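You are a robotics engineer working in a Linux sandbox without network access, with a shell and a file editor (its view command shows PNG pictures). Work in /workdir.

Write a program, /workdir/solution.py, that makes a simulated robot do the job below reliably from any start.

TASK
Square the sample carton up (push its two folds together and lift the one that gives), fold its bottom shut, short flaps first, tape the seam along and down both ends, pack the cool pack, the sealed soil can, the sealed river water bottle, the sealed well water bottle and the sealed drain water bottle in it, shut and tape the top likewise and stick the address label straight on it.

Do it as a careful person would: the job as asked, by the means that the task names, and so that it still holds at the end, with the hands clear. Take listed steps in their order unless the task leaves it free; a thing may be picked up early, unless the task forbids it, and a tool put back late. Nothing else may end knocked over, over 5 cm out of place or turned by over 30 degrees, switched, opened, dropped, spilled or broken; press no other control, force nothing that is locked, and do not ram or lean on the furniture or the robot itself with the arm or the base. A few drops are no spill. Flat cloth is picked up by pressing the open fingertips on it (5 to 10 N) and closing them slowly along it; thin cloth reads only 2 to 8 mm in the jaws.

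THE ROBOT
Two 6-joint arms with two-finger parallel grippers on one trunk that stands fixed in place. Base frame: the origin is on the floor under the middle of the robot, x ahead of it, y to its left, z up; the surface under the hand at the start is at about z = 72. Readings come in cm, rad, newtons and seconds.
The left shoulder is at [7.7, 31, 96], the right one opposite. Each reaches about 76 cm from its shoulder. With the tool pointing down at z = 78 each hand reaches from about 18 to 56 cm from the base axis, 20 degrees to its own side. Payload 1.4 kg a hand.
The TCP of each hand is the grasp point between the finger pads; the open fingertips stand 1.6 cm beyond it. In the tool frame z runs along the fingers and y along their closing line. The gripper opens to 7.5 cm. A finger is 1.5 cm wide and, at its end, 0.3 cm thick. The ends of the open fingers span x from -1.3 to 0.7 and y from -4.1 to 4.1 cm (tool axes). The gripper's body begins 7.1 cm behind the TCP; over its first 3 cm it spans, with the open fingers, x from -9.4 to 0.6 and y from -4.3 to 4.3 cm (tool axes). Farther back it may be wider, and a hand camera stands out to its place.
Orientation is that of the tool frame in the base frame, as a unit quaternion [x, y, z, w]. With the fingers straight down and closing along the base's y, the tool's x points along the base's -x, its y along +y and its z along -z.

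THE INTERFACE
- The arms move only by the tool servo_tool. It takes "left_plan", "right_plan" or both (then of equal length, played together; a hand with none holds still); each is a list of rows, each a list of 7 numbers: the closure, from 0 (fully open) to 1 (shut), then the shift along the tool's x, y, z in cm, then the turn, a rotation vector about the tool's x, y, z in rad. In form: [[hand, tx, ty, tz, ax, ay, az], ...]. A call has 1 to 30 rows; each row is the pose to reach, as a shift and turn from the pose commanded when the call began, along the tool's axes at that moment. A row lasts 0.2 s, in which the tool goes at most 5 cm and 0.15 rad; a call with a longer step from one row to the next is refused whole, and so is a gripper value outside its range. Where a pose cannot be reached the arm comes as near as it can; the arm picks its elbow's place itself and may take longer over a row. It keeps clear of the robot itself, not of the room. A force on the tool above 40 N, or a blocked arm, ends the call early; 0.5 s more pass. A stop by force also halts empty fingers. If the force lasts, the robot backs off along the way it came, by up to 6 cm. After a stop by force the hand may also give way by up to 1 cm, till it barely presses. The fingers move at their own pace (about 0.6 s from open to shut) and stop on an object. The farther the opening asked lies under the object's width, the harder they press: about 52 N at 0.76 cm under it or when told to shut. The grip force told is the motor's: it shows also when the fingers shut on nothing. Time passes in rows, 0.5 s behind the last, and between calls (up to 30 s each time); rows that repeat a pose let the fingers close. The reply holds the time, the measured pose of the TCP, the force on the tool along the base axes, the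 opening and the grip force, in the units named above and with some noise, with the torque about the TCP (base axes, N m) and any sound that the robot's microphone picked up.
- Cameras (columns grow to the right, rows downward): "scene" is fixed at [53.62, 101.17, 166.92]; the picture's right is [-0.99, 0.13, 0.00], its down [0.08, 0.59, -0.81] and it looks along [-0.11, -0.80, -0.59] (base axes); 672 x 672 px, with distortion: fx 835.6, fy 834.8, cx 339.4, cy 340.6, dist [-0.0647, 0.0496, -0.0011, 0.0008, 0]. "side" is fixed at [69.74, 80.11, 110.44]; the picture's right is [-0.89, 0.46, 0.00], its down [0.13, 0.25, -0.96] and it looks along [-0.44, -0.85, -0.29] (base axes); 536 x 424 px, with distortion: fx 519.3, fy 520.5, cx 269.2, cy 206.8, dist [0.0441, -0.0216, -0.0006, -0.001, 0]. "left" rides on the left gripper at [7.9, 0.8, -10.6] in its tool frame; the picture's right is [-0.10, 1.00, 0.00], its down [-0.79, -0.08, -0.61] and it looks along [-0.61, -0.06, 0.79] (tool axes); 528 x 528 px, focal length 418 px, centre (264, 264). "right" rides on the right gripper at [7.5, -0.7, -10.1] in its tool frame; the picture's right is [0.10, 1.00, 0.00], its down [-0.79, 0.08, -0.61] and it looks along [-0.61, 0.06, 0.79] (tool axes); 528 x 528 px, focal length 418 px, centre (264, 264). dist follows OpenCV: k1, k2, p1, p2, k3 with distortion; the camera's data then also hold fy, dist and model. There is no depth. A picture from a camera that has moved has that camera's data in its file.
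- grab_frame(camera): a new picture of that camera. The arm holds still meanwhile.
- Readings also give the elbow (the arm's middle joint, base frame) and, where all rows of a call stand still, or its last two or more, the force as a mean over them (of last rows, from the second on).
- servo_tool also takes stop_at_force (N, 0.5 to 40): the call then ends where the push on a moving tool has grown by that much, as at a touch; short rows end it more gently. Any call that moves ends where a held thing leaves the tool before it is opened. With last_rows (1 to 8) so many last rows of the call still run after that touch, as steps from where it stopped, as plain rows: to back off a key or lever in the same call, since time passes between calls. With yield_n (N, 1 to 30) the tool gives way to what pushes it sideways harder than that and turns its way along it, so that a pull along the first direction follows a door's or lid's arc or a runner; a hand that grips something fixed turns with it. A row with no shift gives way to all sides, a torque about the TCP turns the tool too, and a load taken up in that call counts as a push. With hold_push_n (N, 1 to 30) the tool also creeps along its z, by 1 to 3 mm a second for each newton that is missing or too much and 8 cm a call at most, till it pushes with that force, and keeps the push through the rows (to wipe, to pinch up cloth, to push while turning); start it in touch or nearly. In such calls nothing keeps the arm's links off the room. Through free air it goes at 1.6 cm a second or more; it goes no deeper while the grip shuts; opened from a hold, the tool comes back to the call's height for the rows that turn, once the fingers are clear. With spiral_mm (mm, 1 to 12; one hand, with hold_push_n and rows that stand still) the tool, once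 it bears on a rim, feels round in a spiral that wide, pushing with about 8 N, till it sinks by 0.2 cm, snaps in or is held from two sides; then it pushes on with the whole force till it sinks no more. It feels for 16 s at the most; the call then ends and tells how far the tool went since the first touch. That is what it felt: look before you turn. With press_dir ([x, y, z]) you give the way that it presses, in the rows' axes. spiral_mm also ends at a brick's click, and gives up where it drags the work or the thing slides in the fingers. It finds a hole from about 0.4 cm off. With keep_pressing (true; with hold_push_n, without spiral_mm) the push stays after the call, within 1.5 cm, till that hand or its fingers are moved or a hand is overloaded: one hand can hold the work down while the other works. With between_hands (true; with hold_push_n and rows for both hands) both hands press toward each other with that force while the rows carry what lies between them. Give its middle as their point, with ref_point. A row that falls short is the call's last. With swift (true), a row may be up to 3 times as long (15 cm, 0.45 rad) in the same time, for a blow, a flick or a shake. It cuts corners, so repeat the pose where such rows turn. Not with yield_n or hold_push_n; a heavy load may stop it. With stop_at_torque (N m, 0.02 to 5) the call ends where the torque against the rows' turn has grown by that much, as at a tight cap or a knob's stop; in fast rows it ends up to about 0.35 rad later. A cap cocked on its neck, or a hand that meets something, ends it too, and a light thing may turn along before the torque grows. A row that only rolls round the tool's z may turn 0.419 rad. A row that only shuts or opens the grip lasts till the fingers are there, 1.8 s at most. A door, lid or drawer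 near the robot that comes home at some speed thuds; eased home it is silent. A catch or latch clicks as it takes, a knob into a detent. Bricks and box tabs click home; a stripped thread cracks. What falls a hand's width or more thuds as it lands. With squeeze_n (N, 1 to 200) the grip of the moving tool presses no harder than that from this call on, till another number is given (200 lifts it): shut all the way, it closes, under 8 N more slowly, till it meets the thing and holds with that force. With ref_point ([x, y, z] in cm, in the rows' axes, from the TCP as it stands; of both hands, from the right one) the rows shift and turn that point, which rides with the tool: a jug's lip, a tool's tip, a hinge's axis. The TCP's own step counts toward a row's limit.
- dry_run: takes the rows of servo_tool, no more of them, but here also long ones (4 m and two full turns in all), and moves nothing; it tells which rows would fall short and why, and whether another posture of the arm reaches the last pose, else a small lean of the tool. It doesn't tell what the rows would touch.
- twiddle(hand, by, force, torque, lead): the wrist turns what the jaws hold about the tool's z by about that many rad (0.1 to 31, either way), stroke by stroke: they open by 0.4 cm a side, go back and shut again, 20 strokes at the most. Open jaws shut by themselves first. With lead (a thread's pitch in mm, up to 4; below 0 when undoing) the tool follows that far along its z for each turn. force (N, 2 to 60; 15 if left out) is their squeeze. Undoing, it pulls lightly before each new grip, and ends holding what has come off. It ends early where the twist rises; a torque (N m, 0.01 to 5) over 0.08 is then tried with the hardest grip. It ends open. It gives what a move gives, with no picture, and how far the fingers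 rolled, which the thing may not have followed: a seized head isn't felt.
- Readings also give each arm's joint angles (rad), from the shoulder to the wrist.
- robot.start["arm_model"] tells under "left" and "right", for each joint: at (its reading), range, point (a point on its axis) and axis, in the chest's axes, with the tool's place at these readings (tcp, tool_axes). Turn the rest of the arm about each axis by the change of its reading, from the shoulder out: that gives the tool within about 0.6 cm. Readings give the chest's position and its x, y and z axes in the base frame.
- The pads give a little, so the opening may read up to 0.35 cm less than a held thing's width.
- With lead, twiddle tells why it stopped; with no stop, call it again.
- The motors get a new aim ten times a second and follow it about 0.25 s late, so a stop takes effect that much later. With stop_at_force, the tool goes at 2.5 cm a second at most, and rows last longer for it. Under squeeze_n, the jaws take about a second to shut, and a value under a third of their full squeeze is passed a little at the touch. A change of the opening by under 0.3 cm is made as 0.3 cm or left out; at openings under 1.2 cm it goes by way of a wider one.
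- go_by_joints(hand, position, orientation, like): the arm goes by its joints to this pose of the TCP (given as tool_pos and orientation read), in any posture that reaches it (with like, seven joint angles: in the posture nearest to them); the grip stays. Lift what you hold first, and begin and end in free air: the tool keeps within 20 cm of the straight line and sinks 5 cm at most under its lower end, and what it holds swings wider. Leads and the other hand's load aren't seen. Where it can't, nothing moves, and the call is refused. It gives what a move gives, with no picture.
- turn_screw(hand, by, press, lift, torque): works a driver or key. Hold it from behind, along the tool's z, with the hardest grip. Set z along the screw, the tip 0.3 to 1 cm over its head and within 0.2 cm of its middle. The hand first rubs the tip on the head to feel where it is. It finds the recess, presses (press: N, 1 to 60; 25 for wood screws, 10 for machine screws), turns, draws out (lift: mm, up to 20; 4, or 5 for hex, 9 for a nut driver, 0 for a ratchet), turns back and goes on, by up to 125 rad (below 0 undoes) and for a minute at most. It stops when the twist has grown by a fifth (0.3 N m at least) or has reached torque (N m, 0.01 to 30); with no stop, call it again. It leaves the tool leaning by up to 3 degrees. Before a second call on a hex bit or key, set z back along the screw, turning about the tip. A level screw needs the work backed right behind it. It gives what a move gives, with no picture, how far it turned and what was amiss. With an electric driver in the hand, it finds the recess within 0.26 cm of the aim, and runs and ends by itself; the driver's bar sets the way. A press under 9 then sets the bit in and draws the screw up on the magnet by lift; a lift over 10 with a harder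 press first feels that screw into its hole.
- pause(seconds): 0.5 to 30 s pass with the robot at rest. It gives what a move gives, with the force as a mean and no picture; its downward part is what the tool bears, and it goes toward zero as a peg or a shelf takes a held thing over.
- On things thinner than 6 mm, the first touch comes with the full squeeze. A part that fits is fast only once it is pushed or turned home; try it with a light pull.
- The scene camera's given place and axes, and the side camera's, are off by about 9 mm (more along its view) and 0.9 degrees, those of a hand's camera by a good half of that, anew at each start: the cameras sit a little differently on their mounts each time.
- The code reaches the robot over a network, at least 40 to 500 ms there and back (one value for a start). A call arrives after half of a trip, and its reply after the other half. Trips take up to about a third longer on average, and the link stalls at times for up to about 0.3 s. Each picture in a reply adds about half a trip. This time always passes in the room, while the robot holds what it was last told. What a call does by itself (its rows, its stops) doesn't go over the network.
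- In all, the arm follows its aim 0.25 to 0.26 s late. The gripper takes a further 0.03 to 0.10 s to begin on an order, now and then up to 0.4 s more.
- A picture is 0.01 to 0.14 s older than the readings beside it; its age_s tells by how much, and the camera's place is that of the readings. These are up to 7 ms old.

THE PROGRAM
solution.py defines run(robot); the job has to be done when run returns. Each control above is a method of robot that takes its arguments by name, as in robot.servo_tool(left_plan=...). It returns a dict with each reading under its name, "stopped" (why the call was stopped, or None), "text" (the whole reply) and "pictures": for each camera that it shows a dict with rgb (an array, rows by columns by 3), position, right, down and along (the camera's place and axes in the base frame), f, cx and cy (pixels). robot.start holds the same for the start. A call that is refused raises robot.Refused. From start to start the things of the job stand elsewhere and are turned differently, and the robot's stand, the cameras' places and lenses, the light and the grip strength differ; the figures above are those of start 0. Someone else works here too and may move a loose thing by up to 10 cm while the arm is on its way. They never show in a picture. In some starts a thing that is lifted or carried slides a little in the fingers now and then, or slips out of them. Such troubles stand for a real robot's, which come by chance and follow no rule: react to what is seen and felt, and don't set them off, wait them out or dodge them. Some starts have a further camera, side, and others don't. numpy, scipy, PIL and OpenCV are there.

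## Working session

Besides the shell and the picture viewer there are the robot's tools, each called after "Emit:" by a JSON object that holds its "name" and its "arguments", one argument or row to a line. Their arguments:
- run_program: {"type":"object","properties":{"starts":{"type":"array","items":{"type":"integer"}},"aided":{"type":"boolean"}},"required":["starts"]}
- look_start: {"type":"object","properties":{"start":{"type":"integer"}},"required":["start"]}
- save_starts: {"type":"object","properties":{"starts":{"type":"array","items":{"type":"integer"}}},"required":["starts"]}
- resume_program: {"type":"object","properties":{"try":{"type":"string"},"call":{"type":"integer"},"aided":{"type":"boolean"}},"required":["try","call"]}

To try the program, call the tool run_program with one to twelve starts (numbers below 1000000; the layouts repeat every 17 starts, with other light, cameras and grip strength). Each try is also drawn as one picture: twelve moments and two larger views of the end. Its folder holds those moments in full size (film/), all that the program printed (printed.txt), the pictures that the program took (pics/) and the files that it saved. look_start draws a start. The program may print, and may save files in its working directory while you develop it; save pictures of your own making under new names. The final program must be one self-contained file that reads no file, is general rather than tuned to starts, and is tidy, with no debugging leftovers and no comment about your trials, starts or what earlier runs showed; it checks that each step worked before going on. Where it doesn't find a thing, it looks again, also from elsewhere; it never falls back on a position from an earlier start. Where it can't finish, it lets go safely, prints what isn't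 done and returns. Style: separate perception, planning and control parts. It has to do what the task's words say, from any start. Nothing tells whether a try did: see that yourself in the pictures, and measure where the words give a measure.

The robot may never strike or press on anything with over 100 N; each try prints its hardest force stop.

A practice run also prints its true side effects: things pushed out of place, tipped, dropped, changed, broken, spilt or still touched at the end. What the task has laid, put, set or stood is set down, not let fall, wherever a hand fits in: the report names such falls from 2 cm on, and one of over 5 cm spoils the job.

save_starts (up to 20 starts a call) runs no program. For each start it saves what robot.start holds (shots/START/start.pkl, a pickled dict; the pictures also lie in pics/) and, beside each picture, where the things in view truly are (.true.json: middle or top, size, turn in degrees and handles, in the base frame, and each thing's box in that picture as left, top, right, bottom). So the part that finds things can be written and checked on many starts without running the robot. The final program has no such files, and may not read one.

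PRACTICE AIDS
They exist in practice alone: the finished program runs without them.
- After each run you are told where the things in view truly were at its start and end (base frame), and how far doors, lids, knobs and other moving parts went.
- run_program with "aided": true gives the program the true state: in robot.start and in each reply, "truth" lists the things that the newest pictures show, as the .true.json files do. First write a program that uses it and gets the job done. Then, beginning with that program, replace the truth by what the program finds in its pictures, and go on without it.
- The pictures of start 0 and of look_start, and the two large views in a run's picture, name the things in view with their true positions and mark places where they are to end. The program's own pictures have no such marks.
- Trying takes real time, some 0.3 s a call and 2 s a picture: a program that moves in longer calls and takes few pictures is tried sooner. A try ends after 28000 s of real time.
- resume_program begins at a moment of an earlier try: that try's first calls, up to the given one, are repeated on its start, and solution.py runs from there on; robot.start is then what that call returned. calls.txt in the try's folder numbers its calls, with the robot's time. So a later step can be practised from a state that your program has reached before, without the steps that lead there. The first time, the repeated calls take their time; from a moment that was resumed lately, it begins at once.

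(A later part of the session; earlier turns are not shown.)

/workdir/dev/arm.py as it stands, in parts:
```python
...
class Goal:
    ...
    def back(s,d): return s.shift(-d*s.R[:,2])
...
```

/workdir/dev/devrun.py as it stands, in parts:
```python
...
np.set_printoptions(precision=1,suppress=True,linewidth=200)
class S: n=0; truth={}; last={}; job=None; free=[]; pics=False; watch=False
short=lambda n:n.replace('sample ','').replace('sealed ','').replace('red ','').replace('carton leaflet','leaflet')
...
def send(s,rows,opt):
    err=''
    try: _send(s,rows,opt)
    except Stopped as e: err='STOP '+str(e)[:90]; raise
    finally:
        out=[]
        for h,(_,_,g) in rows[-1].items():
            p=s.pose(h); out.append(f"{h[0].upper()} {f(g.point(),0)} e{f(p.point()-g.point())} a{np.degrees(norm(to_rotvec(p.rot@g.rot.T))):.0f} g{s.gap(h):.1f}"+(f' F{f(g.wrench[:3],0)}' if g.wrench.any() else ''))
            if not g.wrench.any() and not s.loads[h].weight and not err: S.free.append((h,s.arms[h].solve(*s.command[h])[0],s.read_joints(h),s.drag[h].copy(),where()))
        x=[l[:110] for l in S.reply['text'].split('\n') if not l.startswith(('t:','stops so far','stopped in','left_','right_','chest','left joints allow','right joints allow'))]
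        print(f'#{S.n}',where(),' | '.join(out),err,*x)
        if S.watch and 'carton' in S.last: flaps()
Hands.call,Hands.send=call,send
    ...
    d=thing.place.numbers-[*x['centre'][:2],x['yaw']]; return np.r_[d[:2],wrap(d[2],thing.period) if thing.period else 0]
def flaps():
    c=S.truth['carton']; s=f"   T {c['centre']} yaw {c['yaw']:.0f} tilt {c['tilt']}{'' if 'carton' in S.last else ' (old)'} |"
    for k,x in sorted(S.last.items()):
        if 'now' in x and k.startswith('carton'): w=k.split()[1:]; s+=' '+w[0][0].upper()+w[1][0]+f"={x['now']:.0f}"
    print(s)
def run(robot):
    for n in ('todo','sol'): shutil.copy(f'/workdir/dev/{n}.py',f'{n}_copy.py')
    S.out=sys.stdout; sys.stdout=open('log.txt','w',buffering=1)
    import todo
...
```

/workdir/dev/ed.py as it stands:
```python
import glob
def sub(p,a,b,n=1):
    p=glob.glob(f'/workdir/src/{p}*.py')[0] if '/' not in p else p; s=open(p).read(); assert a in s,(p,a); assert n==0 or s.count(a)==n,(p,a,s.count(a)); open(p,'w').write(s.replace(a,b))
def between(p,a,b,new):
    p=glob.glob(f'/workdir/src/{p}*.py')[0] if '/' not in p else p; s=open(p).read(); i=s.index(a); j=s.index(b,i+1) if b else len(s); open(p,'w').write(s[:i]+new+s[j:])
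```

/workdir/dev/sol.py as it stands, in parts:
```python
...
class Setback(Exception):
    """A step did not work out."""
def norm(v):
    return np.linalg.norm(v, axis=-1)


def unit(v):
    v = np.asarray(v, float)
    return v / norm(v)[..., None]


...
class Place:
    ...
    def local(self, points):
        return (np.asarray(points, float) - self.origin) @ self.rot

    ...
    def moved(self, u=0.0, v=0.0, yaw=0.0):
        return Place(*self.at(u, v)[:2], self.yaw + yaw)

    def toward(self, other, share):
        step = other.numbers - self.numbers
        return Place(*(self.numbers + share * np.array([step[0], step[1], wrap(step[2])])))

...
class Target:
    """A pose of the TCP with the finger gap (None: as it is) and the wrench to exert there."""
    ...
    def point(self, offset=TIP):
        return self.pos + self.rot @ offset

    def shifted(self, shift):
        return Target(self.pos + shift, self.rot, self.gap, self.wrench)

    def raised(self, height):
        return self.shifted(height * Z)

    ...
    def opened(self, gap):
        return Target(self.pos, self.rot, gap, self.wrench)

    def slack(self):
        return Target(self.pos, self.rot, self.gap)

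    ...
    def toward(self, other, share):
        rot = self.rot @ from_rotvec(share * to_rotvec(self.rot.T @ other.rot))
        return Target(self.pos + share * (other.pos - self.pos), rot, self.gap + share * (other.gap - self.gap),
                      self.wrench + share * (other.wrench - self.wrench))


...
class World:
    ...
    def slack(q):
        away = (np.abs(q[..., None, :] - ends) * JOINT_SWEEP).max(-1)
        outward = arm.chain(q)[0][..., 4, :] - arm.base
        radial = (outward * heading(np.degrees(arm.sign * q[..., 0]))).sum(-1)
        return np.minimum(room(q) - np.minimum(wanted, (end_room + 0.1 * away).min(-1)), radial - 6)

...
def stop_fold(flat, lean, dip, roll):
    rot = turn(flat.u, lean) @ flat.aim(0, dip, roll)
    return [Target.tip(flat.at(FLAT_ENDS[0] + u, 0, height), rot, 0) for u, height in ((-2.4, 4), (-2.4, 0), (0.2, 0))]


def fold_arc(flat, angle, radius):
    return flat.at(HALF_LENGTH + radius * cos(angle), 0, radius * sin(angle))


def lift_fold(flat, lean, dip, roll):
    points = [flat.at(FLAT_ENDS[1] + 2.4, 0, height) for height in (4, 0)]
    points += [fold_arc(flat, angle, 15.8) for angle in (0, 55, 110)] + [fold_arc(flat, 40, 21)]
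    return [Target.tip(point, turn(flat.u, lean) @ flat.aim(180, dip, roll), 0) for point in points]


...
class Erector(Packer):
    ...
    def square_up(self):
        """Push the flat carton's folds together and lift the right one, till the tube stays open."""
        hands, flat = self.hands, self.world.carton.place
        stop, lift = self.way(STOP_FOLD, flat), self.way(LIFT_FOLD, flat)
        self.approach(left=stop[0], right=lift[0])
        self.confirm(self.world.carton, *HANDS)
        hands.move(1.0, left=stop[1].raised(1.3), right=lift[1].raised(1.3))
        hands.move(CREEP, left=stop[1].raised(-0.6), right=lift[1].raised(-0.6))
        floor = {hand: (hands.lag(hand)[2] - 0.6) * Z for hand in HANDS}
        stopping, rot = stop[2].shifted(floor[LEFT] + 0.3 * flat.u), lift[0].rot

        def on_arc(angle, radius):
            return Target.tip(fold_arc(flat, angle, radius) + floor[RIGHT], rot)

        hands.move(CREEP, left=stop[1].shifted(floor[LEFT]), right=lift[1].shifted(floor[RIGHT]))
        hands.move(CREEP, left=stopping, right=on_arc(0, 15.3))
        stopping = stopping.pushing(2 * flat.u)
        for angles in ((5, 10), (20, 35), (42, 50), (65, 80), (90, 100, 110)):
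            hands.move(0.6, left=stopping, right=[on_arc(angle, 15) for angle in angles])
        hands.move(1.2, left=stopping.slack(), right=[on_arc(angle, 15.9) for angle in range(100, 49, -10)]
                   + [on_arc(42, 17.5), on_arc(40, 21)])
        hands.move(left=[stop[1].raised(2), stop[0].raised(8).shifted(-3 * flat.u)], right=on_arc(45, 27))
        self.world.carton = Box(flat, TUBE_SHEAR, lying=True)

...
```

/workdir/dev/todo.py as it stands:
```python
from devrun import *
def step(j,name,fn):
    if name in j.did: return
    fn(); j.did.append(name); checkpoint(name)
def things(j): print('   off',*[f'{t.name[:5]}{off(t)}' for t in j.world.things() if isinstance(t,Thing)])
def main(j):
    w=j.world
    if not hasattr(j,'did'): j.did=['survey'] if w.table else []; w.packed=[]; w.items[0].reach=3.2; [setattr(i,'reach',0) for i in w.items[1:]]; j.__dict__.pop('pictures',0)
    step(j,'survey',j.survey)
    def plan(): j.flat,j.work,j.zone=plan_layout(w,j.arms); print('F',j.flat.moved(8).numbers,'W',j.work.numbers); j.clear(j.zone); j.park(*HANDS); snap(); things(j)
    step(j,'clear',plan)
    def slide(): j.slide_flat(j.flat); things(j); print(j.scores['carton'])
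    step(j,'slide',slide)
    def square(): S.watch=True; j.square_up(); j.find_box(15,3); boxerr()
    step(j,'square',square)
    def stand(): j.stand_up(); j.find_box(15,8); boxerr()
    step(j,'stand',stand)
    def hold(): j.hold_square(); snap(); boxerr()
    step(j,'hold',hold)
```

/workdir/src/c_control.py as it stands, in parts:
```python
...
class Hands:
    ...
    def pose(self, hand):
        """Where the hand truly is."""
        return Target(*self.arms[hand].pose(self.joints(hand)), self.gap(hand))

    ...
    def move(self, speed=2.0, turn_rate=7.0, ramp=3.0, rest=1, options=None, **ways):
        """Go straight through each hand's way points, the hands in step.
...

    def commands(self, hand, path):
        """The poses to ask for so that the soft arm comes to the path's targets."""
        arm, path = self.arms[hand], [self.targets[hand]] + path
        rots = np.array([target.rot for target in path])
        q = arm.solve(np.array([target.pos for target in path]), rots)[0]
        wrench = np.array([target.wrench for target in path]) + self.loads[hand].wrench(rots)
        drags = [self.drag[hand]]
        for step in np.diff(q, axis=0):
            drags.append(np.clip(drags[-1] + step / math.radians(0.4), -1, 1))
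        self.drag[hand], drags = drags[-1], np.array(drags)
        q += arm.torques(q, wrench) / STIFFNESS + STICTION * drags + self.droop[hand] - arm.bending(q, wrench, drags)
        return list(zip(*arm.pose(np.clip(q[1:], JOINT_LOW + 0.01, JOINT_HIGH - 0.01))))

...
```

```bash
cd /workdir; dev/lg 057 30; cat dev/fold.py; for n in 004 030 031 033 036; do echo "=== $n"; cat runs/${n}_start7/exp_copy.py; done
```

```text
/workdir/runs/057_start0
resume (np.float64(0.04002499219238037), '/workdir/runs/056_start0/state/72.pkl', 72)
#73 approach:1975 L 33,7,76 e-0.3,0.1,-0.2 a1 g0.0 
   T [38.7, -5.8, 72.2] yaw -70 tilt 0 | Bb=0 Bw=178 Fb=-0 Ft=0 Lb=0 Lt=0 Lw=2 Rw=2
#74 approach:1975 R 48,-34,76 e0.1,-0.1,0.2 a1 g0.0 
   T [38.7, -5.8, 72.2] yaw -70 tilt 0 | Bb=0 Bw=178 Fb=-0 Lb=0 Lt=0 Lw=2 Rt=-0 Rw=2
#78 square_up:2242 L 33,7,73 e-0.2,0.1,-0.2 a1 g0.0 | R 48,-34,73 e0.0,-0.1,0.2 a1 g0.0 
   T [38.7, -5.8, 72.2] yaw -70 tilt 0 | Bb=0 Bw=178 Fb=-0 Lb=0 Lt=0 Lw=2 Rb=-0 Rw=2
#79 square_up:2243 L 33,7,71 e-0.2,0.2,0.6 a1 g0.0 | R 48,-34,71 e-0.5,0.1,0.6 a1 g0.0 
   T [38.7, -5.8, 72.2] yaw -70 tilt 0 | Bb=0 Bw=178 Fb=-0 Lb=0 Lt=0 Lw=2 Rb=-0 Rw=2
#80 square_up:2250 L 33,7,72 e-0.2,0.2,0.0 a1 g0.0 | R 48,-34,72 e-0.4,0.1,0.1 a1 g0.0 
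   T [38.7, -5.8, 72.2] yaw -70 tilt 0 | Bb=0 Bw=178 Fb=-0 Lb=0 Lt=0 Lw=2 Rb=-0 Rw=2
#81 square_up:2251 L 34,4,72 e-1.2,2.8,0.1 a6 g0.0 | R 47,-31,72 e0.4,-0.6,0.1 a1 g0.0 
   T [38.7, -5.8, 72.2] yaw -70 tilt 0 | Bb=0 Bt=0 Bw=178 Lb=0 Lt=0 Lw=2 Rb=-0 Rw=2
#82 square_up:2254 L 34,4,72 e-0.5,1.8,0.3 a4 g0.0 F1,-2,0 | R 47,-31,75 e0.2,-0.7,-2.4 a1 g0.0 STOP stopped in row 3 (left hand): the force on the tool passed its limit at 40 N (the reading
   T [38.5, -5.0, 72.2] yaw -71 tilt 0 | Bb=0 Bw=178 Fb=-0 Lb=0 Lt=0 Lw=2 Rb=-0 Rw=2
ABORT   File "/workdir/dev/devrun.py", line 21, in send
    try: _send(s,rows,opt)
         ~~~~~^^^^^^^^^^^^
  File "/workdir/dev/sol.py", line 779, in send
    raise Stopped(trouble)
sol.Stopped: stopped in row 3 (left hand): the force on the tool passed its limit at 40 N (the readings are from after the stop); the commanded pose is now the measured one

== checkpoint 83 end t=205
from ctl import *
class Box:
    def __init__(s,c,yaw,H): s.c=np.array([c[0],c[1],72.]); s.yaw=yaw; s.u=D(yaw); s.v=D(yaw+90); s.H=H
    def at(s,a,b,z): return s.c+a*s.u+b*s.v+z*Z
def box_truth(b,H):
    c,a,s=tube(b); y=ang(a); y=(y+180)%180-180; x=Box(c,y,H); print('   box',x.c[:2],round(y,1),'shear',round((ang(s)-ang(a))%180)); return x
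def arc(x,n,half,al,r,side=0,up=0):
    """point on a flap whose wall has outward normal n"""
    return x.c+n*(half-r*math.sin(rad(al)))+np.cross(Z,n)*side+(x.H+up+r*math.cos(rad(al)))*Z
def polar(b,h,x,n,half,off=TIP):
    p,R=b.pose(h); t=p+R@off-x.c; a=half-t@n; z=t[2]-x.H; print(f'     {h[0]} r{math.hypot(a,z):.1f} a{math.degrees(math.atan2(a,z)):.0f} s{t@np.cross(Z,n):.1f}')
def short_flap(b,h,x,other=None,als=(0,15,30,45,60,75,90,105,120,135),r=6.2,side=0,turn=0,ps=(45,65,75)):
    k=-1 if h=='left' else 1; n=k*x.u; head=ang(-n)
    def P(al,r=r,up=0): return tipat(arc(x,n,11.5,al,r,side,up),aim(head+np.interp(al,[0,90],[turn,0]),np.interp(al,[0,90,135],ps)),1)
    a0=als[0]-25
    b.move(**{h:[P(a0,up=5),P(a0)]},hold=1)
    for al in als:
        track(b,{h:P(al),**(other or {})},gain=.85); fresh(b); polar(b,h,x,n,11.5)
    b.move(**{h:[P(a) for a in (110,90,70)]+[P(60,up=7)]},v=1,hold=1); fresh(b)
SKI=np.array([-4.95,0,-1.2])
def ski(x,a,side,z,tilt=31.6,lean=0):
    t=rad(tilt); R=rv(x.u*rad(lean))@frame(-Z*math.cos(t)-x.u*math.sin(t),x=-x.u)
    return tipat(x.at(a,side,z),R,1,off=SKI)
def roll(x,al,ins=2.5,r=5.3,ps=15,g=None,down=0):
    Q=rv(x.u*rad(al)); tip=x.at(-11.5+ins,8,x.H-down)+Q@Z*r
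    return tipat(tip,Q@aim(x.yaw,ps),*([] if g is None else [g]))
def roll2(x,k,al,ins=2.5,r=6.,ps=10,g=None,down=0):
    """k=+1 far flap, -1 near flap"""
    Q=rv(k*x.u*rad(al)); tip=x.at(-11.5+ins,8*k,x.H-down)+Q@Z*r
    return tipat(tip,Q@aim(x.yaw,ps),*([] if g is None else [g]))
=== 004
from ctl import *
def main(b):
    c=b.truth['carton']; a=math.radians(c['yaw']); u=np.array([math.cos(a),math.sin(a),0]); v=np.cross(Z,u); c=np.array(c['centre']); c[2]=72
    A=c-11.5*u; B=c+11.5*u; C=c+27.5*u
    t=math.radians(38)
    RL=frame(u*math.sin(t)-Z*math.cos(t),x=-v); RR=frame(-u*math.sin(t)-Z*math.cos(t),x=-v)
    b.joints('left',*tipat(A-2*u+10*Z,RL)); b.joints('right',*tipat(C+2*u+10*Z,RR))
    b.move(left=(None,None,1),right=(None,None,1),hold=3)
    b.move(left=tipat(A-2*u+1*Z,RL),right=tipat(C+2*u+1*Z,RR),v=1.5,hold=2)
    b.look('left'); b.look('right')
    for z in (0.5,0,-0.4): b.move(left=tipat(A-2*u+z*Z,RL),right=tipat(C+2*u+z*Z,RR),hold=3)
    b.move(left=tipat(A-2*u+0*Z,RL),right=tipat(C+2*u+0*Z,RR),hold=3)
    b.move(left=tipat(A+0*u,RL),right=tipat(C-0*u,RR),v=.3,hold=3); show(b,0)
    b.look('left'); b.look('right')
    b.move(left=tipat(A+0.5*u,RL),right=tipat(C-.5*u,RR),v=.3,hold=3); show(b,0)
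    for th in (10,20,35,50,65,80,90):
        r=15.0
        b.move(left=tipat(A+0.5*u,RL),right=tipat(B+r*(u*math.cos(math.radians(th))+Z*math.sin(math.radians(th))),RR),v=.5,hold=2); show(b,0)
        if th in (20,50,90): b.look('scene'); b.look('side')
=== 030
from fold import *
def main(b):
    x=Box([42,2],-80,17.7); u,v=x.u,x.v
    hold={'right':tipat(x.at(11.3,1,23.6),aim(12,52))}
    def S(al,r=6.1,up=0,gap=0,tilt=0): return tipat(arc(x,-u,11.5,al,r,3,up),rv(-v*rad(tilt))@aim(10,55),1-gap/7.5,off=TIP+[0,gap/2,0])
    b.move(left=S(12),**hold,hold=1); fresh(b)
    for al,g,t in ((22,2.5,0),(34,3.5,4),(46,3.8,8),(58,3.8,12),(70,3.8,15)):
        track(b,{'left':S(al,gap=g,tilt=t),**hold},gain=.85); fresh(b); polar(b,'left',x,-u,11.5,TIP+[0,g/2,0])
    b.move(left=[S(45,up=.5,tilt=15,gap=3.8),S(30,up=7,tilt=15,gap=3.8)],**hold,v=.8,hold=1); fresh(b)
    x=box_truth(b,17.7)
    short_flap(b,'left',x,hold,als=(45,60,75,90,105,120,135))
    b.look('side')
=== 031
from fold import *
def main(b):
    x=box_truth(b,17.7); u,v=x.u,x.v; U=x.yaw
    RL=aim(U,35); b.move(left=[tipat(x.at(-15,0,27),RL),tipat(x.at(-14,0,16),RL),tipat(x.at(-11.9,0,16),RL)],hold=1)
    back={'left':tipat(x.at(-11.8,0,16),RL)}
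    b.close('right',.6); b.move(right=(b.cmd['right'][0]+6*Z,None)); fresh(b)
    short_flap(b,'right',x,back,als=(10,25,40,55,70,85,100,115,130,140),turn=-25,ps=(45,62,72))
    b.look('side'); fresh(b); x=box_truth(b,18.1); u,v=x.u,x.v; U=x.yaw
    b.move(left=[tipat(x.at(-16,0,17),RL),tipat(x.at(-16,3,30),RL)],right=(b.cmd['right'][0]+8*u+2*Z,aim(45,45)))
    RR=aim(U+90+45,50); b.move(right=[tipat(x.at(8,-10,30),RR),tipat(x.at(0,-10.5,28),RR),tipat(x.at(0,-10.5,16.5),RR),tipat(x.at(0,-8.4,16.5),RR)],hold=1)
    back={'right':tipat(x.at(0,-8.3,16.5),RR)}
    def P(al,r=6.3,up=0): return tipat(arc(x,v,8,al,r,0,up),aim(U+15,55),1)
    b.move(left=[P(-25,up=6),P(-25)],hold=1)
    for al in (5,15,25,35,45,55,70):
        track(b,{'left':P(al),**back},gain=.85); fresh(b); polar(b,'left',x,v,8)
    b.look('side'); b.look('scene')
=== 033
from fold import *
def main(b):
    x=box_truth(b,18.1); u,v=x.u,x.v; U=x.yaw; H=x.H
    b.move(left=[(b.cmd['left'][0]-3*u,None),roll(x,0,ins=-4,g=.3)])
    b.joints('right',*ski(x,0,-2.6,H+9)[:2])
    b.move(right=ski(x,0,-2.6,H+5),hold=1); b.look('side')
    for z in (3,1.2,-.3,-.5): track(b,{'right':ski(x,0,-2.6,H+z)},gain=.85); fresh(b)
    hold={'right':ski(x,0,-2.6,H-.5)}
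    b.move(left=roll(x,0),v=1,hold=1); b.look('side'); b.close('left',1); fresh(b)
    for al in (12,24,36,46): track(b,{'left':roll(x,al,down=.7),**hold},gain=.6); fresh(b)
    b.look('side'); b.look('scene')
    b.move(right=ski(x,0,-3,H+11),v=1,hold=1); fresh(b)
    for al in (58,70): track(b,{'left':roll(x,al,down=.7)},gain=.6); fresh(b)
    b.look('side')
    b.move(left=roll(x,45),hold=1); b.close('left',.65); b.move(left=roll(x,42,ins=-3),v=1,hold=1); fresh(b); b.look('scene')
=== 036
from fold import *
def main(b):
    x=box_truth(b,18.1); u,v=x.u,x.v; U=x.yaw; H=x.H
    b.move(left=[roll2(x,1,30,ins=-4),roll2(x,-1,0,ins=-4,g=.4)],v=3,w=.14)
    track(b,{'left':roll2(x,-1,0,ins=-2)}); b.move(left=(b.cmd['left'][0]+4.5*u,None),v=1,hold=1); b.close('left',1); fresh(b)
    b.move(left=[loaded('left',roll2(x,-1,al),-4*Z,M=-u*m) for al,m in ((0,.1),(15,.35),(30,.4),(45,.4),(60,.4),(78,.4))],v=.6,w=.08,hold=2); fresh(b); b.look('side')
    x=box_truth(b,18.1); u,v=x.u,x.v; U=x.yaw
    b.move(left=roll2(x,-1,42),hold=1); b.close('left',.65); b.move(left=roll2(x,-1,40,ins=-3),v=1,hold=1); fresh(b)
    x=box_truth(b,18.1); u,v=x.u,x.v; U=x.yaw
    def N(n,al): return -n*math.cos(rad(al))-Z*math.sin(rad(al))
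    def P(al,r=6.,up=0,a=1): return tipat(arc(x,-v,8,al,r,a,up+.2),aim(U+135,45),1)
    def L(al,up=0,r=5.9,g=4.2,a=3): return tipat(arc(x,v,8,al,r,a,up+.2),aim(U,35),1-g/7.5,off=TIP+[0,g/2,0])
    b.move(right=(b.cmd['right'][0]+6*u,None)); b.joints('right',*P(15,up=6)[:2])
    b.move(left=[(b.cmd['left'][0]+7*Z,aim(U,40),1),L(20,4,g=0),L(25,g=0)],right=[P(15,up=6),P(20,up=3),P(25)],hold=1); b.look('side')
    for al,f in ((40,1),(55,3),(70,5),(90,8)):
        g=np.interp(al,[70,90],[0,0])
        b.move(left=loaded('left',L(al,g=g),f*N(v,al)),right=loaded('right',P(al),f*N(-v,al)),v=.6,hold=1); fresh(b); polar(b,'left',x,v,8); polar(b,'right',x,-v,8)
    b.look('side')
    b.move(left=[loaded('left',L(90),-8*Z),loaded('left',L(90),-16*Z)],v=.4,hold=2); fresh(b)
    b.move(right=[P(90),P(80,up=8,a=6)],v=1,hold=1); fresh(b); b.look('side'); b.look('left')
```

View /workdir/start0/pics/000_scene.png

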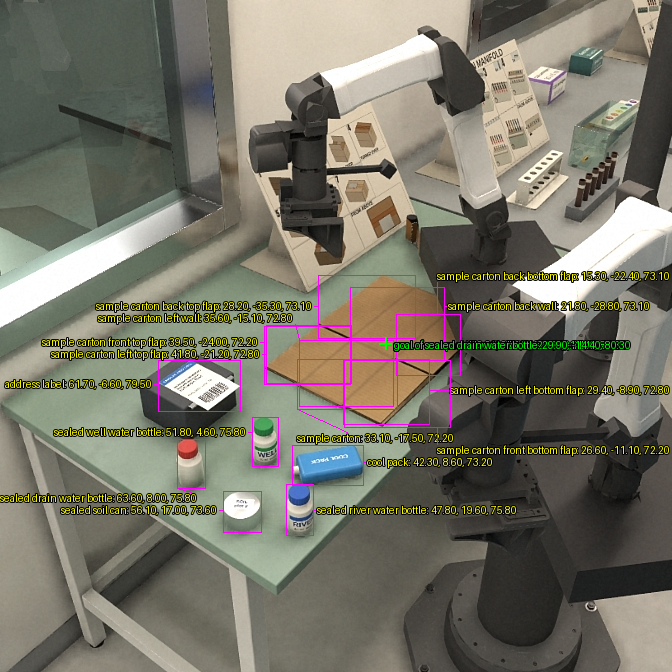

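```bash
cd /workdir/dev; cat > /tmp/e.py <<'EOF'
from ed import *
sub('f_',"for u, height in ((-2.4, 4), (-2.4, 0), (0.2, 0))]","for u, height in ((-2.4, 4), (-1.8, 0))]")
sub('f_',"points = [flat.at(FLAT_ENDS[1] + 2.4, 0, height) for height in (4, 0)]","points = [flat.at(FLAT_ENDS[1] + 2, 0, height) for height in (4, 0)]")
between('l_',"        floor = {hand: (hands.lag(hand)[2] - 0.6) * Z","        for angles in ((5, 10)","""        floor, rot = hands.pose(RIGHT).point()[2] - TABLE_Z, lift[0].rot
        stopping = stop[1].shifted(hands.lag(LEFT) - 0.9 * Z)
        flat = flat.moved(flat.local(stopping.point())[0] + 0.3 - FLAT_ENDS[0])

        def on_arc(angle, radius):
            return Target.tip(fold_arc(flat, angle, radius) + floor * Z, rot)

        hands.move(CREEP, left=stopping, right=lift[1].raised(floor + 0.7))
        hands.skim(RIGHT, lift[1].raised(floor + 0.2).opened(0), on_arc(0, 15.4).raised(0.2).opened(0))
""")
sub('l_',"        for angles in ((5, 10), (20, 35), (42, 50), (65, 80), (90, 100, 110)):","        for angles in ((5, 10), (20, 35), (42, 50), (65, 80), (90, 100, 110)):")
sub('l_',"hands.move(1.2, left=stopping.slack(), right=","hands.move(1.2, right=")
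sub('l_',"hands.move(0.6, left=stopping, right=","hands.move(0.6, right=")
sub('c_',"    def commands(self","""    def skim(self, hand, start, end):
        \"\"\"Go along a level line in short steps, making up for any error in height after each.\"\"\"
        trim = 0.0
        for share in np.linspace(0, 1, 2 + int(norm(end.pos - start.pos) / 0.6)):
            self.move(CREEP, **{hand: start.toward(end, share).raised(trim)})
            trim -= 0.7 * (self.lag(hand)[2] + trim)

    def commands(self""")
EOF
python3 /tmp/e.py; ./build
```

```text
Traceback (most recent call last):
  File "/tmp/e.py", line 1, in <module>
    from ed import *
ModuleNotFoundError: No module named 'ed'
```

Emit:
{"name": "resume_program", "arguments": {
  "try": "056_start0",
  "call": 72,
  "aided": true
}}

```text
start 0: the program ran to its end; ended at 250 s after 24 calls; force stops 0; side effects: none; picture: runs/058_start0/film.png
truly, at the start (base frame, cm): sample carton middle [33.1, -17.5, 72.2], turned -135.0 degrees; cool pack middle [42.3, 8.6, 73.2], turned 6.0 degrees; sample carton inside top [29.9, -14.4, 80.3], turned -135.0 degrees; sealed soil can middle [56.1, 17.0, 73.6], turned 168.0 degrees; sealed river water bottle middle [47.8, 19.6, 75.8], turned -160.0 degrees; sealed well water bottle middle [51.8, 4.6, 75.8], turned -162.0 degrees; sealed drain water bottle middle [63.6, 8.0, 75.8], turned 31.0 degrees; address label middle [61.7, -6.6, 79.5], turned -135.0 degrees; sample carton left top flap middle [41.8, -21.2, 72.8], turned to 0.0 degrees (shut 90.0, open 0.0); sample carton front top flap middle [39.5, -24.0, 72.2], turned to 0.0 degrees (shut 90.0, open 0.0); sample carton left wall middle [35.6, -15.1, 72.8], turned to 2.0 degrees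 (shut 90.0, open 0.0); sample carton back top flap middle [28.2, -35.3, 73.1], turned to 0.0 degrees (shut 90.0, open 0.0); sample carton left bottom flap middle [29.4, -8.9, 72.8], turned to 0.0 degrees (shut 90.0, open 0.0); sample carton back wall middle [21.8, -28.8, 73.1], turned to 178.0 degrees (shut 90.0, open 0.0); sample carton front bottom flap middle [26.6, -11.1, 72.2], turned to 0.0 degrees (shut 90.0, open 0.0); sample carton back bottom flap middle [15.3, -22.4, 73.1], turned to 0.0 degrees (shut 90.0, open 0.0)
truly, at the end (base frame, cm): sample carton middle [39.1, -6.3, 72.2], turned -70.0 degrees; cool pack middle [60.4, -36.1, 73.2], turned 21.0 degrees; sample carton inside top [34.9, -7.8, 80.4], turned -70.0 degrees; sealed soil can middle [56.1, 17.0, 73.6], turned 168.0 degrees; sealed river water bottle middle [47.8, 19.6, 75.8], turned -160.0 degrees; sealed well water bottle middle [51.8, 4.6, 75.8], turned -162.0 degrees; sealed drain water bottle middle [63.6, 8.0, 75.8], turned 31.0 degrees; address label middle [61.7, -6.6, 79.5], turned -135.0 degrees; sample carton back bottom flap middle [35.9, -24.5, 73.1], turned to 0.0 degrees (shut 90.0, open 0.0); sample carton front bottom flap middle [30.5, -9.4, 72.2], turned to -0.0 degrees (shut 90.0, open 0.0); sample carton back wall middle [44.5, -21.4, 73.1], turned to 178.0 degrees (shut 90.0, open 0.0); sample carton left bottom flap middle [29.7, -6.0, 72.8], turned to 0.4 degrees (shut 90.0, open 0.0); sample carton left wall middle [37.9, -3.0, 72.8], turned to 2.0 degrees (shut 90.0, open 0.0); sample carton back top flap middle [53.1, -18.3, 73.1], turned to 0.4 degrees (shut 90.0, open 0.0); sample carton front top flap middle [47.7, -3.3, 72.2], turned to 0.0 degrees (shut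 90.0, open 0.0); sample carton left top flap middle [46.2, -0.1, 72.8], turned to 0.0 degrees (shut 90.0, open 0.0)
truly, parts that move: sample carton left top flap turns from 90 (shut) to 0 (open) degrees: 0 at the start, 0 to 0 on the way, 0 at the end; sample carton front top flap turns from 90 (shut) to 0 (open) degrees: 0 at the start, 0 to 0 on the way, 0 at the end; sample carton left wall turns from 90 (shut) to 0 (open) degrees: 2 at the start, 2 to 2 on the way, 2 at the end; sample carton back top flap turns from 90 (shut) to 0 (open) degrees: 0 at the start, 0 to 0.5 on the way, 0.4 at the end; sample carton left bottom flap turns from 90 (shut) to 0 (open) degrees: 0 at the start, 0 to 0.4 on the way, 0.4 at the end; sample carton back wall turns from 90 (shut) to 0 (open) degrees: 178 at the start, 178 to 178 on the way, 178 at the end; sample carton front bottom flap turns from 90 (shut) to 0 (open) degrees: 0 at the start, 0 to 0 on the way, -0 at the end; sample carton back bottom flap turns from 90 (shut) to 0 (open) degrees: 0 at the start, 0 to 0 on the way, 0 at the end
ABORT   File "/workdir/dev/sol.py", line 2267, in stand_up
    self.confirm_box(hand)
    ~~~~~~~~~~~~~~~~^^^^^^
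  File "/workdir/dev/sol.py", line 2117, in confirm_box
    raise Setback('the carton is not where it was')
sol.Setback: the carton is not where it was
```

```bash
cd /workdir; dev/lg 058 80
```

```text
/workdir/runs/058_start0
resume (np.float64(0.047968739820844805), '/workdir/runs/056_start0/state/72.pkl', 72)
#73 approach:1975 L 33,7,76 e-0.2,0.1,-0.3 a1 g0.0 
   T [38.7, -5.8, 72.2] yaw -70 tilt 0 | Bb=0 Bw=178 Fb=-0 Ft=0 Lb=0 Lt=0 Lw=2 Rw=2
#74 approach:1975 R 48,-34,76 e-0.1,-0.0,0.2 a1 g0.0 
   T [38.7, -5.8, 72.2] yaw -70 tilt 0 | Bb=0 Bw=178 Fb=-0 Lb=0 Lt=0 Lw=2 Rt=-0 Rw=2
#78 square_up:2242 L 33,7,73 e-0.2,0.1,-0.2 a1 g0.0 | R 48,-34,73 e0.0,-0.1,0.1 a0 g0.0 
   T [38.7, -5.8, 72.2] yaw -70 tilt 0 | Bb=0 Bw=178 Fb=-0 Lb=0 Lt=0 Lw=2 Rb=-0 Rw=2
#79 square_up:2243 L 33,7,71 e-0.2,0.1,0.6 a1 g0.0 | R 48,-34,71 e-0.1,-0.0,0.6 a0 g0.0 
   T [38.7, -5.8, 72.2] yaw -70 tilt 0 | Bb=0 Bw=178 Fb=-0 Lb=0 Lt=0 Lw=2 Rb=-0 Rw=2
#80 square_up:2250 L 33,7,72 e-0.1,0.2,0.1 a1 g0.0 | R 48,-34,72 e-0.1,0.0,0.1 a0 g0.0 
   T [38.7, -5.8, 72.2] yaw -70 tilt 0 | Bb=0 Bw=178 Fb=-0 Lb=0 Lt=0 Lw=2 Rb=-0 Rw=2
#81 square_up:2251 L 34,4,72 e-1.0,2.7,0.0 a6 g0.0 | R 47,-31,72 e0.5,-0.7,0.1 a1 g0.0 
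   T [38.7, -5.8, 72.2] yaw -70 tilt 0 | Bb=0 Bt=0 Bw=178 Lb=0 Lt=0 Lw=2 Rb=-0 Rw=2
#82 square_up:2254 L 34,4,72 e0.3,-0.4,0.4 a1 g0.0 F1,-2,0 | R 47,-31,75 e-0.4,0.1,-0.5 a1 g0.0 
   T [39.0, -6.2, 72.3] yaw -70 tilt 0 | Bb=0 Bt=0 Bw=178 Lb=0 Lt=0 Lw=2 Rb=-0 Rw=2
#83 square_up:2254 L 34,4,72 e0.3,-0.4,0.4 a1 g0.0 F1,-2,0 | R 46,-29,81 e-0.1,-0.0,-0.5 a1 g0.0 
   T [39.0, -6.2, 72.3] yaw -70 tilt 0 | Bb=0 Bw=178 Fb=-0 Lb=0 Lt=0 Lw=2 Rb=-0 Rw=2
#84 square_up:2254 L 34,4,72 e0.3,-0.4,0.5 a1 g0.0 F1,-2,0 | R 45,-26,84 e-0.1,0.1,-0.4 a1 g0.0 
   T [39.1, -6.3, 72.3] yaw -70 tilt 0 | Bb=0 Bw=178 Fb=-0 Lb=0 Lt=0 Lw=2 Rb=-0 Rw=2
#85 square_up:2254 L 34,4,72 e0.4,-0.5,0.5 a1 g0.0 F1,-2,0 | R 43,-19,87 e-0.0,0.1,-0.3 a1 g0.0 
   T [39.1, -6.3, 72.3] yaw -70 tilt 0 | Bb=0 Bw=178 Fb=-0 Ft=0 Lb=0 Lt=0 Lw=2 Rw=2
#86 square_up:2254 L 34,4,72 e0.4,-0.5,0.5 a1 g0.0 F1,-2,0 | R 40,-12,86 e-0.2,0.0,-0.3 a1 g0.0 
   T [39.1, -6.3, 72.3] yaw -70 tilt 0 | Bb=0 Bw=178 Fb=-0 Ft=0 Lb=0 Lt=0 Lw=2 Rw=2
#87 square_up:2255 L 34,4,72 e0.3,-0.3,0.2 a1 g0.0 | R 47,-32,86 e-0.1,-0.2,-0.1 a0 g0.0 
   T [39.1, -6.3, 72.2] yaw -70 tilt 0 | Bw=178 Fb=-0 Ft=0 Lb=0 Lt=0 Lw=2 Rb=-0 Rw=2
#88 square_up:2257 L 32,10,84 e0.0,0.0,-0.1 a0 g0.0 | R 48,-35,91 e0.0,0.2,0.1 a0 g0.0 
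   T [39.1, -6.3, 72.2] yaw -70 tilt 0 | Bw=178 Fb=-0 Ft=0 Lb=0 Lt=0 Lw=2 Rb=-0 Rw=2
#90 look_at:2002 R 30,-25,101 e0.0,-0.0,0.1 a1 g7.5 
   T [39.1, -6.3, 72.2] yaw -70 tilt 0 | Bb=0 Bw=178 Fb=-0 Ft=0 Lb=0 Lt=0 Lw=2 Rb=-0
   box  [ 38.5  -6.8 -70.9   0.4   0.2  -4.8  -4.6   1.3] err [-0.6 -0.5 -0.9 -1.6  0.2 -4.8 -4.6  1.3] (np.float64(0.9797687861271677), 2)
== checkpoint 91 square t=235
#92 park:1966 R 37,-51,111 e0.2,0.1,-0.1 a0 g7.5 
   T [39.1, -6.3, 72.2] yaw -70 tilt 0 | Bb=0 Bw=178 Fb=-0 Ft=0 Lb=0 Lt=0 Lw=2
#93 approach:1975 L 30,-22,80 e-0.2,-0.1,0.2 a0 g6.9 
   T [39.1, -6.3, 72.2] yaw -70 tilt 0 | Bb=0 Bt=0 Bw=178 Fb=-0 Ft=0 Lb=0 Lt=0 Lw=2
ABORT   File "/workdir/dev/sol.py", line 2267, in stand_up
    self.confirm_box(hand)
    ~~~~~~~~~~~~~~~~^^^^^^
  File "/workdir/dev/sol.py", line 2117, in confirm_box
    raise Setback('the carton is not where it was')
sol.Setback: the carton is not where it was

== checkpoint 96 end t=248
```

```bash
cd /workdir/dev; PYTHONPATH=. python3 /tmp/e.py; ./build; python3 - <<'EOF'
from ed import *
sub('./devrun.py',"if S.watch and 'carton' in S.last: flaps()","if S.watch and 'carton' in S.last: flaps(True)")
sub('./devrun.py',"def flaps():","def flaps(news=False):")
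sub('./devrun.py',"""        if 'now' in x and k.startswith('carton'): w=k.split()[1:]; s+=' '+w[0][0].upper()+w[1][0]+f"={x['now']:.0f}"
    print(s)""","""        if 'now' in x and k.startswith('carton'):
            w=k.split()[1:]; key=w[0][0].upper()+w[1][0]
            if not news or abs(S.shown.get(key,0)-x['now'])>1.5: s+=' '+key+f"={x['now']:.0f}"; S.shown[key]=x['now']
    now=np.r_[c['centre'],c['yaw']/4,c['tilt']/4]
    if not news or not s.endswith('|') or norm(now-S.at)>.35: print(s); S.at=now""")
sub('./devrun.py',"watch=False","watch=False; shown={}; at=np.zeros(5)")
EOF
```

```text
(no output)
```

Emit:
{"name": "resume_program", "arguments": {
  "try": "056_start0",
  "call": 72,
  "aided": true
}}

```text
start 0: the program ran to its end; ended at 261 s after 32 calls; force stops 0; side effects: none; picture: runs/059_start0/film.png
truly, at the start (base frame, cm): sample carton middle [33.1, -17.5, 72.2], turned -135.0 degrees; cool pack middle [42.3, 8.6, 73.2], turned 6.0 degrees; sample carton inside top [29.9, -14.4, 80.3], turned -135.0 degrees; sealed soil can middle [56.1, 17.0, 73.6], turned 168.0 degrees; sealed river water bottle middle [47.8, 19.6, 75.8], turned -160.0 degrees; sealed well water bottle middle [51.8, 4.6, 75.8], turned -162.0 degrees; sealed drain water bottle middle [63.6, 8.0, 75.8], turned 31.0 degrees; address label middle [61.7, -6.6, 79.5], turned -135.0 degrees; sample carton left top flap middle [41.8, -21.2, 72.8], turned to 0.0 degrees (shut 90.0, open 0.0); sample carton front top flap middle [39.5, -24.0, 72.2], turned to 0.0 degrees (shut 90.0, open 0.0); sample carton left wall middle [35.6, -15.1, 72.8], turned to 2.0 degrees (shut 90.0, open 0.0); sample carton back top flap middle [28.2, -35.3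, 73.1], turned to 0.0 degrees (shut 90.0, open 0.0); sample carton left bottom flap middle [29.4, -8.9, 72.8], turned to 0.0 degrees (shut 90.0, open 0.0); sample carton back wall middle [21.8, -28.8, 73.1], turned to 178.0 degrees (shut 90.0, open 0.0); sample carton front bottom flap middle [26.6, -11.1, 72.2], turned to 0.0 degrees (shut 90.0, open 0.0); sample carton back bottom flap middle [15.3, -22.4, 73.1], turned to 0.0 degrees (shut 90.0, open 0.0)
truly, at the end (base frame, cm): sample carton middle [37.9, -3.5, 72.2], turned -70.0 degrees; cool pack middle [60.4, -36.1, 73.2], turned 21.0 degrees; sample carton inside top [33.7, -5.1, 80.3], turned -70.0 degrees; sealed soil can middle [56.1, 17.0, 73.6], turned 168.0 degrees; sealed river water bottle middle [47.8, 19.6, 75.8], turned -160.0 degrees; sealed well water bottle middle [51.8, 4.6, 75.8], turned -162.0 degrees; sealed drain water bottle middle [63.6, 8.0, 75.8], turned 31.0 degrees; address label middle [61.7, -6.6, 79.5], turned -135.0 degrees; sample carton back bottom flap middle [34.8, -21.7, 73.1], turned to 0.0 degrees (shut 90.0, open 0.0); sample carton front bottom flap middle [29.3, -6.6, 72.2], turned to 0.0 degrees (shut 90.0, open 0.0); sample carton left bottom flap middle [28.5, -3.2, 72.8], turned to 0.4 degrees (shut 90.0, open 0.0); sample carton back wall middle [43.4, -18.6, 73.1], turned to 178.0 degrees (shut 90.0, open 0.0); sample carton left wall middle [36.7, -0.2, 72.8], turned to 2.0 degrees (shut 90.0, open 0.0); sample carton back top flap middle [52.0, -15.5, 73.1], turned to 0.4 degrees (shut 90.0, open 0.0); sample carton front top flap middle [46.5, -0.4, 72.2], turned to 0.0 degrees (shut 90.0, open 0.0); sample carton left top flap middle [44.9, 2.7, 72.8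], turned to 0.0 degrees (shut 90.0, open 0.0)
truly, parts that move: sample carton left top flap turns from 90 (shut) to 0 (open) degrees: 0 at the start, 0 to 0 on the way, 0 at the end; sample carton front top flap turns from 90 (shut) to 0 (open) degrees: 0 at the start, 0 to 0 on the way, 0 at the end; sample carton left wall turns from 90 (shut) to 0 (open) degrees: 2 at the start, 2 to 2 on the way, 2 at the end; sample carton back top flap turns from 90 (shut) to 0 (open) degrees: 0 at the start, 0 to 0.5 on the way, 0.4 at the end; sample carton left bottom flap turns from 90 (shut) to 0 (open) degrees: 0 at the start, 0 to 0.4 on the way, 0.4 at the end; sample carton back wall turns from 90 (shut) to 0 (open) degrees: 178 at the start, 178 to 178 on the way, 178 at the end; sample carton front bottom flap turns from 90 (shut) to 0 (open) degrees: 0 at the start, 0 to 0 on the way, 0 at the end; sample carton back bottom flap turns from 90 (shut) to 0 (open) degrees: 0 at the start, 0 to 0 on the way, 0 at the end
ABORT   File "/workdir/dev/sol.py", line 2274, in stand_up
    self.confirm_box(hand)
    ~~~~~~~~~~~~~~~~^^^^^^
  File "/workdir/dev/sol.py", line 2124, in confirm_box
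    raise Setback('the carton is not where it was')
sol.Setback: the carton is not where it was
```

```bash
cd /workdir; dev/lg 059 80
```

```text
/workdir/runs/059_start0
resume (np.float64(0.047968739820844805), '/workdir/runs/056_start0/state/72.pkl', 72)
#73 approach:1982 L 33,7,76 e-0.3,0.1,-0.2 a1 g0.0 
   T [38.7, -5.8, 72.2] yaw -70 tilt 0 | Bw=178 Lw=2 Rw=2
#74 approach:1982 R 48,-34,76 e-0.1,-0.1,0.2 a0 g0.0 
#78 square_up:2249 L 33,7,73 e-0.3,0.1,-0.3 a1 g0.0 | R 48,-34,73 e-0.0,-0.1,0.2 a0 g0.0 
#79 square_up:2250 L 33,7,71 e-0.3,0.1,0.6 a1 g0.0 | R 48,-34,71 e-0.1,-0.1,0.7 a0 g0.0 
#80 square_up:2258 L 33,7,72 e-0.0,-0.0,0.3 a1 g0.0 | R 48,-34,73 e-0.5,0.1,-0.4 a1 g0.0 
#81 skim:739 R 48,-34,72 e-0.2,0.0,-0.1 a1 g0.0 
#82 skim:739 R 48,-33,72 e0.1,-0.1,-0.2 a0 g0.0 
#83 skim:739 R 47,-33,72 e0.0,-0.1,-0.2 a0 g0.0 
#84 skim:739 R 47,-32,72 e0.0,-0.1,-0.3 a0 g0.0 
#85 skim:739 R 47,-32,73 e-0.0,-0.2,-0.4 a0 g0.0 
#86 skim:739 R 47,-31,73 e-0.1,0.1,-0.4 a0 g0.0 
   T [38.3, -4.7, 72.2] yaw -70 tilt 0 |
#87 skim:739 R 47,-31,73 e-0.1,0.0,-0.4 a0 g0.0 
   T [38.2, -4.3, 72.2] yaw -70 tilt 0 |
#88 skim:739 R 46,-30,73 e-0.1,-0.1,-0.4 a0 g0.0 
   T [38.0, -3.8, 72.2] yaw -70 tilt 0 |
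#89 square_up:2261 R 46,-29,75 e-0.6,0.2,-0.6 a1 g0.0 
#90 square_up:2261 R 45,-27,81 e-0.1,0.0,-0.3 a1 g0.0 
#91 square_up:2261 R 45,-25,84 e-0.2,0.1,-0.2 a1 g0.0 
#92 square_up:2261 R 42,-18,87 e-0.2,-0.0,-0.3 a1 g0.0 
#93 square_up:2261 R 40,-11,86 e-0.2,-0.1,-0.4 a0 g0.0 
#94 square_up:2262 R 47,-31,86 e-0.1,-0.1,-0.0 a0 g0.0 
#95 square_up:2264 L 32,10,84 e0.0,0.0,-0.1 a0 g0.0 | R 48,-33,91 e0.1,0.1,0.1 a0 g0.0 
#97 look_at:2009 R 29,-26,100 e-0.0,-0.1,-0.2 a1 g7.5 
#98 look_at:2009 R 29,-26,100 e-0.0,-0.1,-0.2 a1 g7.5 
   box  [ 37.3  -4.1 -70.5   0.4  -2.8  -5.5  -4.6   0.6] err [-0.6 -0.6 -0.5 -1.6 -2.8 -5.5 -4.6  0.6] (np.float64(0.9157608695652174), 2)
== checkpoint 99 square t=247
#100 park:1973 R 37,-51,111 e0.0,0.0,-0.3 a1 g7.5 
#101 approach:1982 L 29,-19,80 e-0.3,0.1,0.2 a0 g6.9 
ABORT   File "/workdir/dev/sol.py", line 2274, in stand_up
    self.confirm_box(hand)
    ~~~~~~~~~~~~~~~~^^^^^^
  File "/workdir/dev/sol.py", line 2124, in confirm_box
    raise Setback('the carton is not where it was')
sol.Setback: the carton is not where it was

== checkpoint 104 end t=259
```

```bash
cd /workdir/dev; python3 - <<'EOF'
from ed import *
between('c_',"    def skim(self","    def commands(self","""    def skim(self, hand, start, way):
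        \"\"\"Go a level way in short steps, keeping the height closely, till something holds the hand back.\"\"\"
        trim = 0.0
        for distance in np.arange(0, norm(way), 0.6):
            self.move(CREEP, **{hand: start.shifted(distance * unit(way) + trim * Z)})
            if self.lag(hand) @ unit(way) < -0.7:
                return
            trim -= 0.7 * (self.lag(hand)[2] + trim)
        raise Setback('nothing was felt')

""")
between('l_',"        floor, rot = hands.pose(RIGHT)","        hands.move(1.2, right=","""        floor, rot = hands.pose(RIGHT).point()[2] - TABLE_Z, lift[0].rot
        hands.move(CREEP, left=stop[1].shifted(hands.lag(LEFT) - 0.9 * Z), right=lift[1].raised(floor + 0.7))
        hands.skim(RIGHT, lift[1].raised(floor + 0.2), -8 * flat.u)
        flat = flat.moved(flat.local(hands.pose(RIGHT).point())[0] - 0.3 - FLAT_ENDS[1])

        def on_arc(angle, radius):
            return Target.tip(fold_arc(flat, angle, radius) + floor * Z, rot)

        for angles in ((0,), (5, 10), (20, 35), (42, 50), (65, 80), (90, 100, 110)):
            hands.move(0.6, right=[on_arc(angle, np.interp(angle, (10, 35), (14.4, 15))) for angle in angles])
""")
EOF
./build
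```

```text
(no output)
```

Emit:
{"name": "resume_program", "arguments": {
  "try": "056_start0",
  "call": 72,
  "aided": true
}}

```text
start 0: the program ran to its end; ended at 236 s after 25 calls; force stops 0; side effects: none; picture: runs/060_start0/film.png
truly, at the start (base frame, cm): sample carton middle [33.1, -17.5, 72.2], turned -135.0 degrees; cool pack middle [42.3, 8.6, 73.2], turned 6.0 degrees; sample carton inside top [29.9, -14.4, 80.3], turned -135.0 degrees; sealed soil can middle [56.1, 17.0, 73.6], turned 168.0 degrees; sealed river water bottle middle [47.8, 19.6, 75.8], turned -160.0 degrees; sealed well water bottle middle [51.8, 4.6, 75.8], turned -162.0 degrees; sealed drain water bottle middle [63.6, 8.0, 75.8], turned 31.0 degrees; address label middle [61.7, -6.6, 79.5], turned -135.0 degrees; sample carton left top flap middle [41.8, -21.2, 72.8], turned to 0.0 degrees (shut 90.0, open 0.0); sample carton front top flap middle [39.5, -24.0, 72.2], turned to 0.0 degrees (shut 90.0, open 0.0); sample carton left wall middle [35.6, -15.1, 72.8], turned to 2.0 degrees (shut 90.0, open 0.0); sample carton back top flap middle [28.2, -35.3, 73.1], turned to 0.0 degrees (shut 90.0, open 0.0); sample carton left bottom flap middle [29.4, -8.9, 72.8], turned to 0.0 degrees (shut 90.0, open 0.0); sample carton back wall middle [21.8, -28.8, 73.1], turned to 178.0 degrees (shut 90.0, open 0.0); sample carton front bottom flap middle [26.6, -11.1, 72.2], turned to 0.0 degrees (shut 90.0, open 0.0); sample carton back bottom flap middle [15.3, -22.4, 73.1], turned to 0.0 degrees (shut 90.0, open 0.0)
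truly, at the end (base frame, cm): sample carton middle [42.9, -1.5, 76.7], turned -44.0 degrees; cool pack middle [60.4, -36.1, 73.2], turned 21.0 degrees; sample carton inside top [37.9, -5.3, 83.5], turned -44.0 degrees; sealed soil can middle [56.1, 17.0, 73.6], turned 168.0 degrees; sealed river water bottle middle [47.8, 19.6, 75.8], turned -160.0 degrees; sealed well water bottle middle [54.1, 3.7, 75.8], turned -180.0 degrees; sealed drain water bottle middle [63.6, 8.0, 75.8], turned 31.0 degrees; address label middle [61.7, -6.6, 79.5], turned -135.0 degrees; sample carton left wall middle [40.2, 0.9, 76.8], turned to 2.0 degrees (shut 90.0, open 0.0); sample carton left bottom flap middle [34.6, -5.5, 74.8], turned to -1.2 degrees (shut 90.0, open 0.0); sample carton left top flap middle [45.9, 7.2, 78.9], turned to -0.3 degrees (shut 90.0, open 0.0); sample carton front bottom flap middle [37.0, -8.1, 74.6], turned to 1.7 degrees (shut 90.0, open 0.0); sample carton back wall middle [54.2, -12.4, 79.8], turned to 178.0 degrees (shut 90.0, open 0.0); sample carton front top flap middle [48.8, 5.2, 78.9], turned to 0.6 degrees (shut 90.0, open 0.0); sample carton right top flap middle [62.5, -8.4, 81.8], turned to -0.2 degrees (shut 90.0, open 0.0); sample carton back top flap middle [60.1, -5.8, 82.0], turned to 0.5 degrees (shut 90.0, open 0.0)
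truly, parts that move: sample carton left top flap turns from 90 (shut) to 0 (open) degrees: 0 at the start, -1.1 to 0 on the way, -0.3 at the end; sample carton front top flap turns from 90 (shut) to 0 (open) degrees: 0 at the start, 0 to 1.5 on the way, 0.6 at the end; sample carton left wall turns from 90 (shut) to 0 (open) degrees: 2 at the start, 2 to 2 on the way, 2 at the end; sample carton back top flap turns from 90 (shut) to 0 (open) degrees: 0 at the start, 0 to 0.5 on the way, 0.5 at the end; sample carton left bottom flap turns from 90 (shut) to 0 (open) degrees: 0 at the start, -1.2 to 0.4 on the way, -1.2 at the end; sample carton back wall turns from 90 (shut) to 0 (open) degrees: 178 at the start, 178 to 178 on the way, 178 at the end; sample carton front bottom flap turns from 90 (shut) to 0 (open) degrees: 0 at the start, 0 to 1.7 on the way, 1.7 at the end; sample carton back bottom flap turns from 90 (shut) to 0 (open) degrees: 0 at the start, 0 to 0 on the way, 0 at the end
ABORT   File "/workdir/dev/devrun.py", line 21, in send
    try: _send(s,rows,opt)
         ~~~~~^^^^^^^^^^^^
  File "/workdir/dev/sol.py", line 789, in send
    raise Stopped(trouble)
sol.Stopped: stopped in row 16 (right hand): the arm was blocked (hand on something outside); the commanded pose is now the measured one
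```

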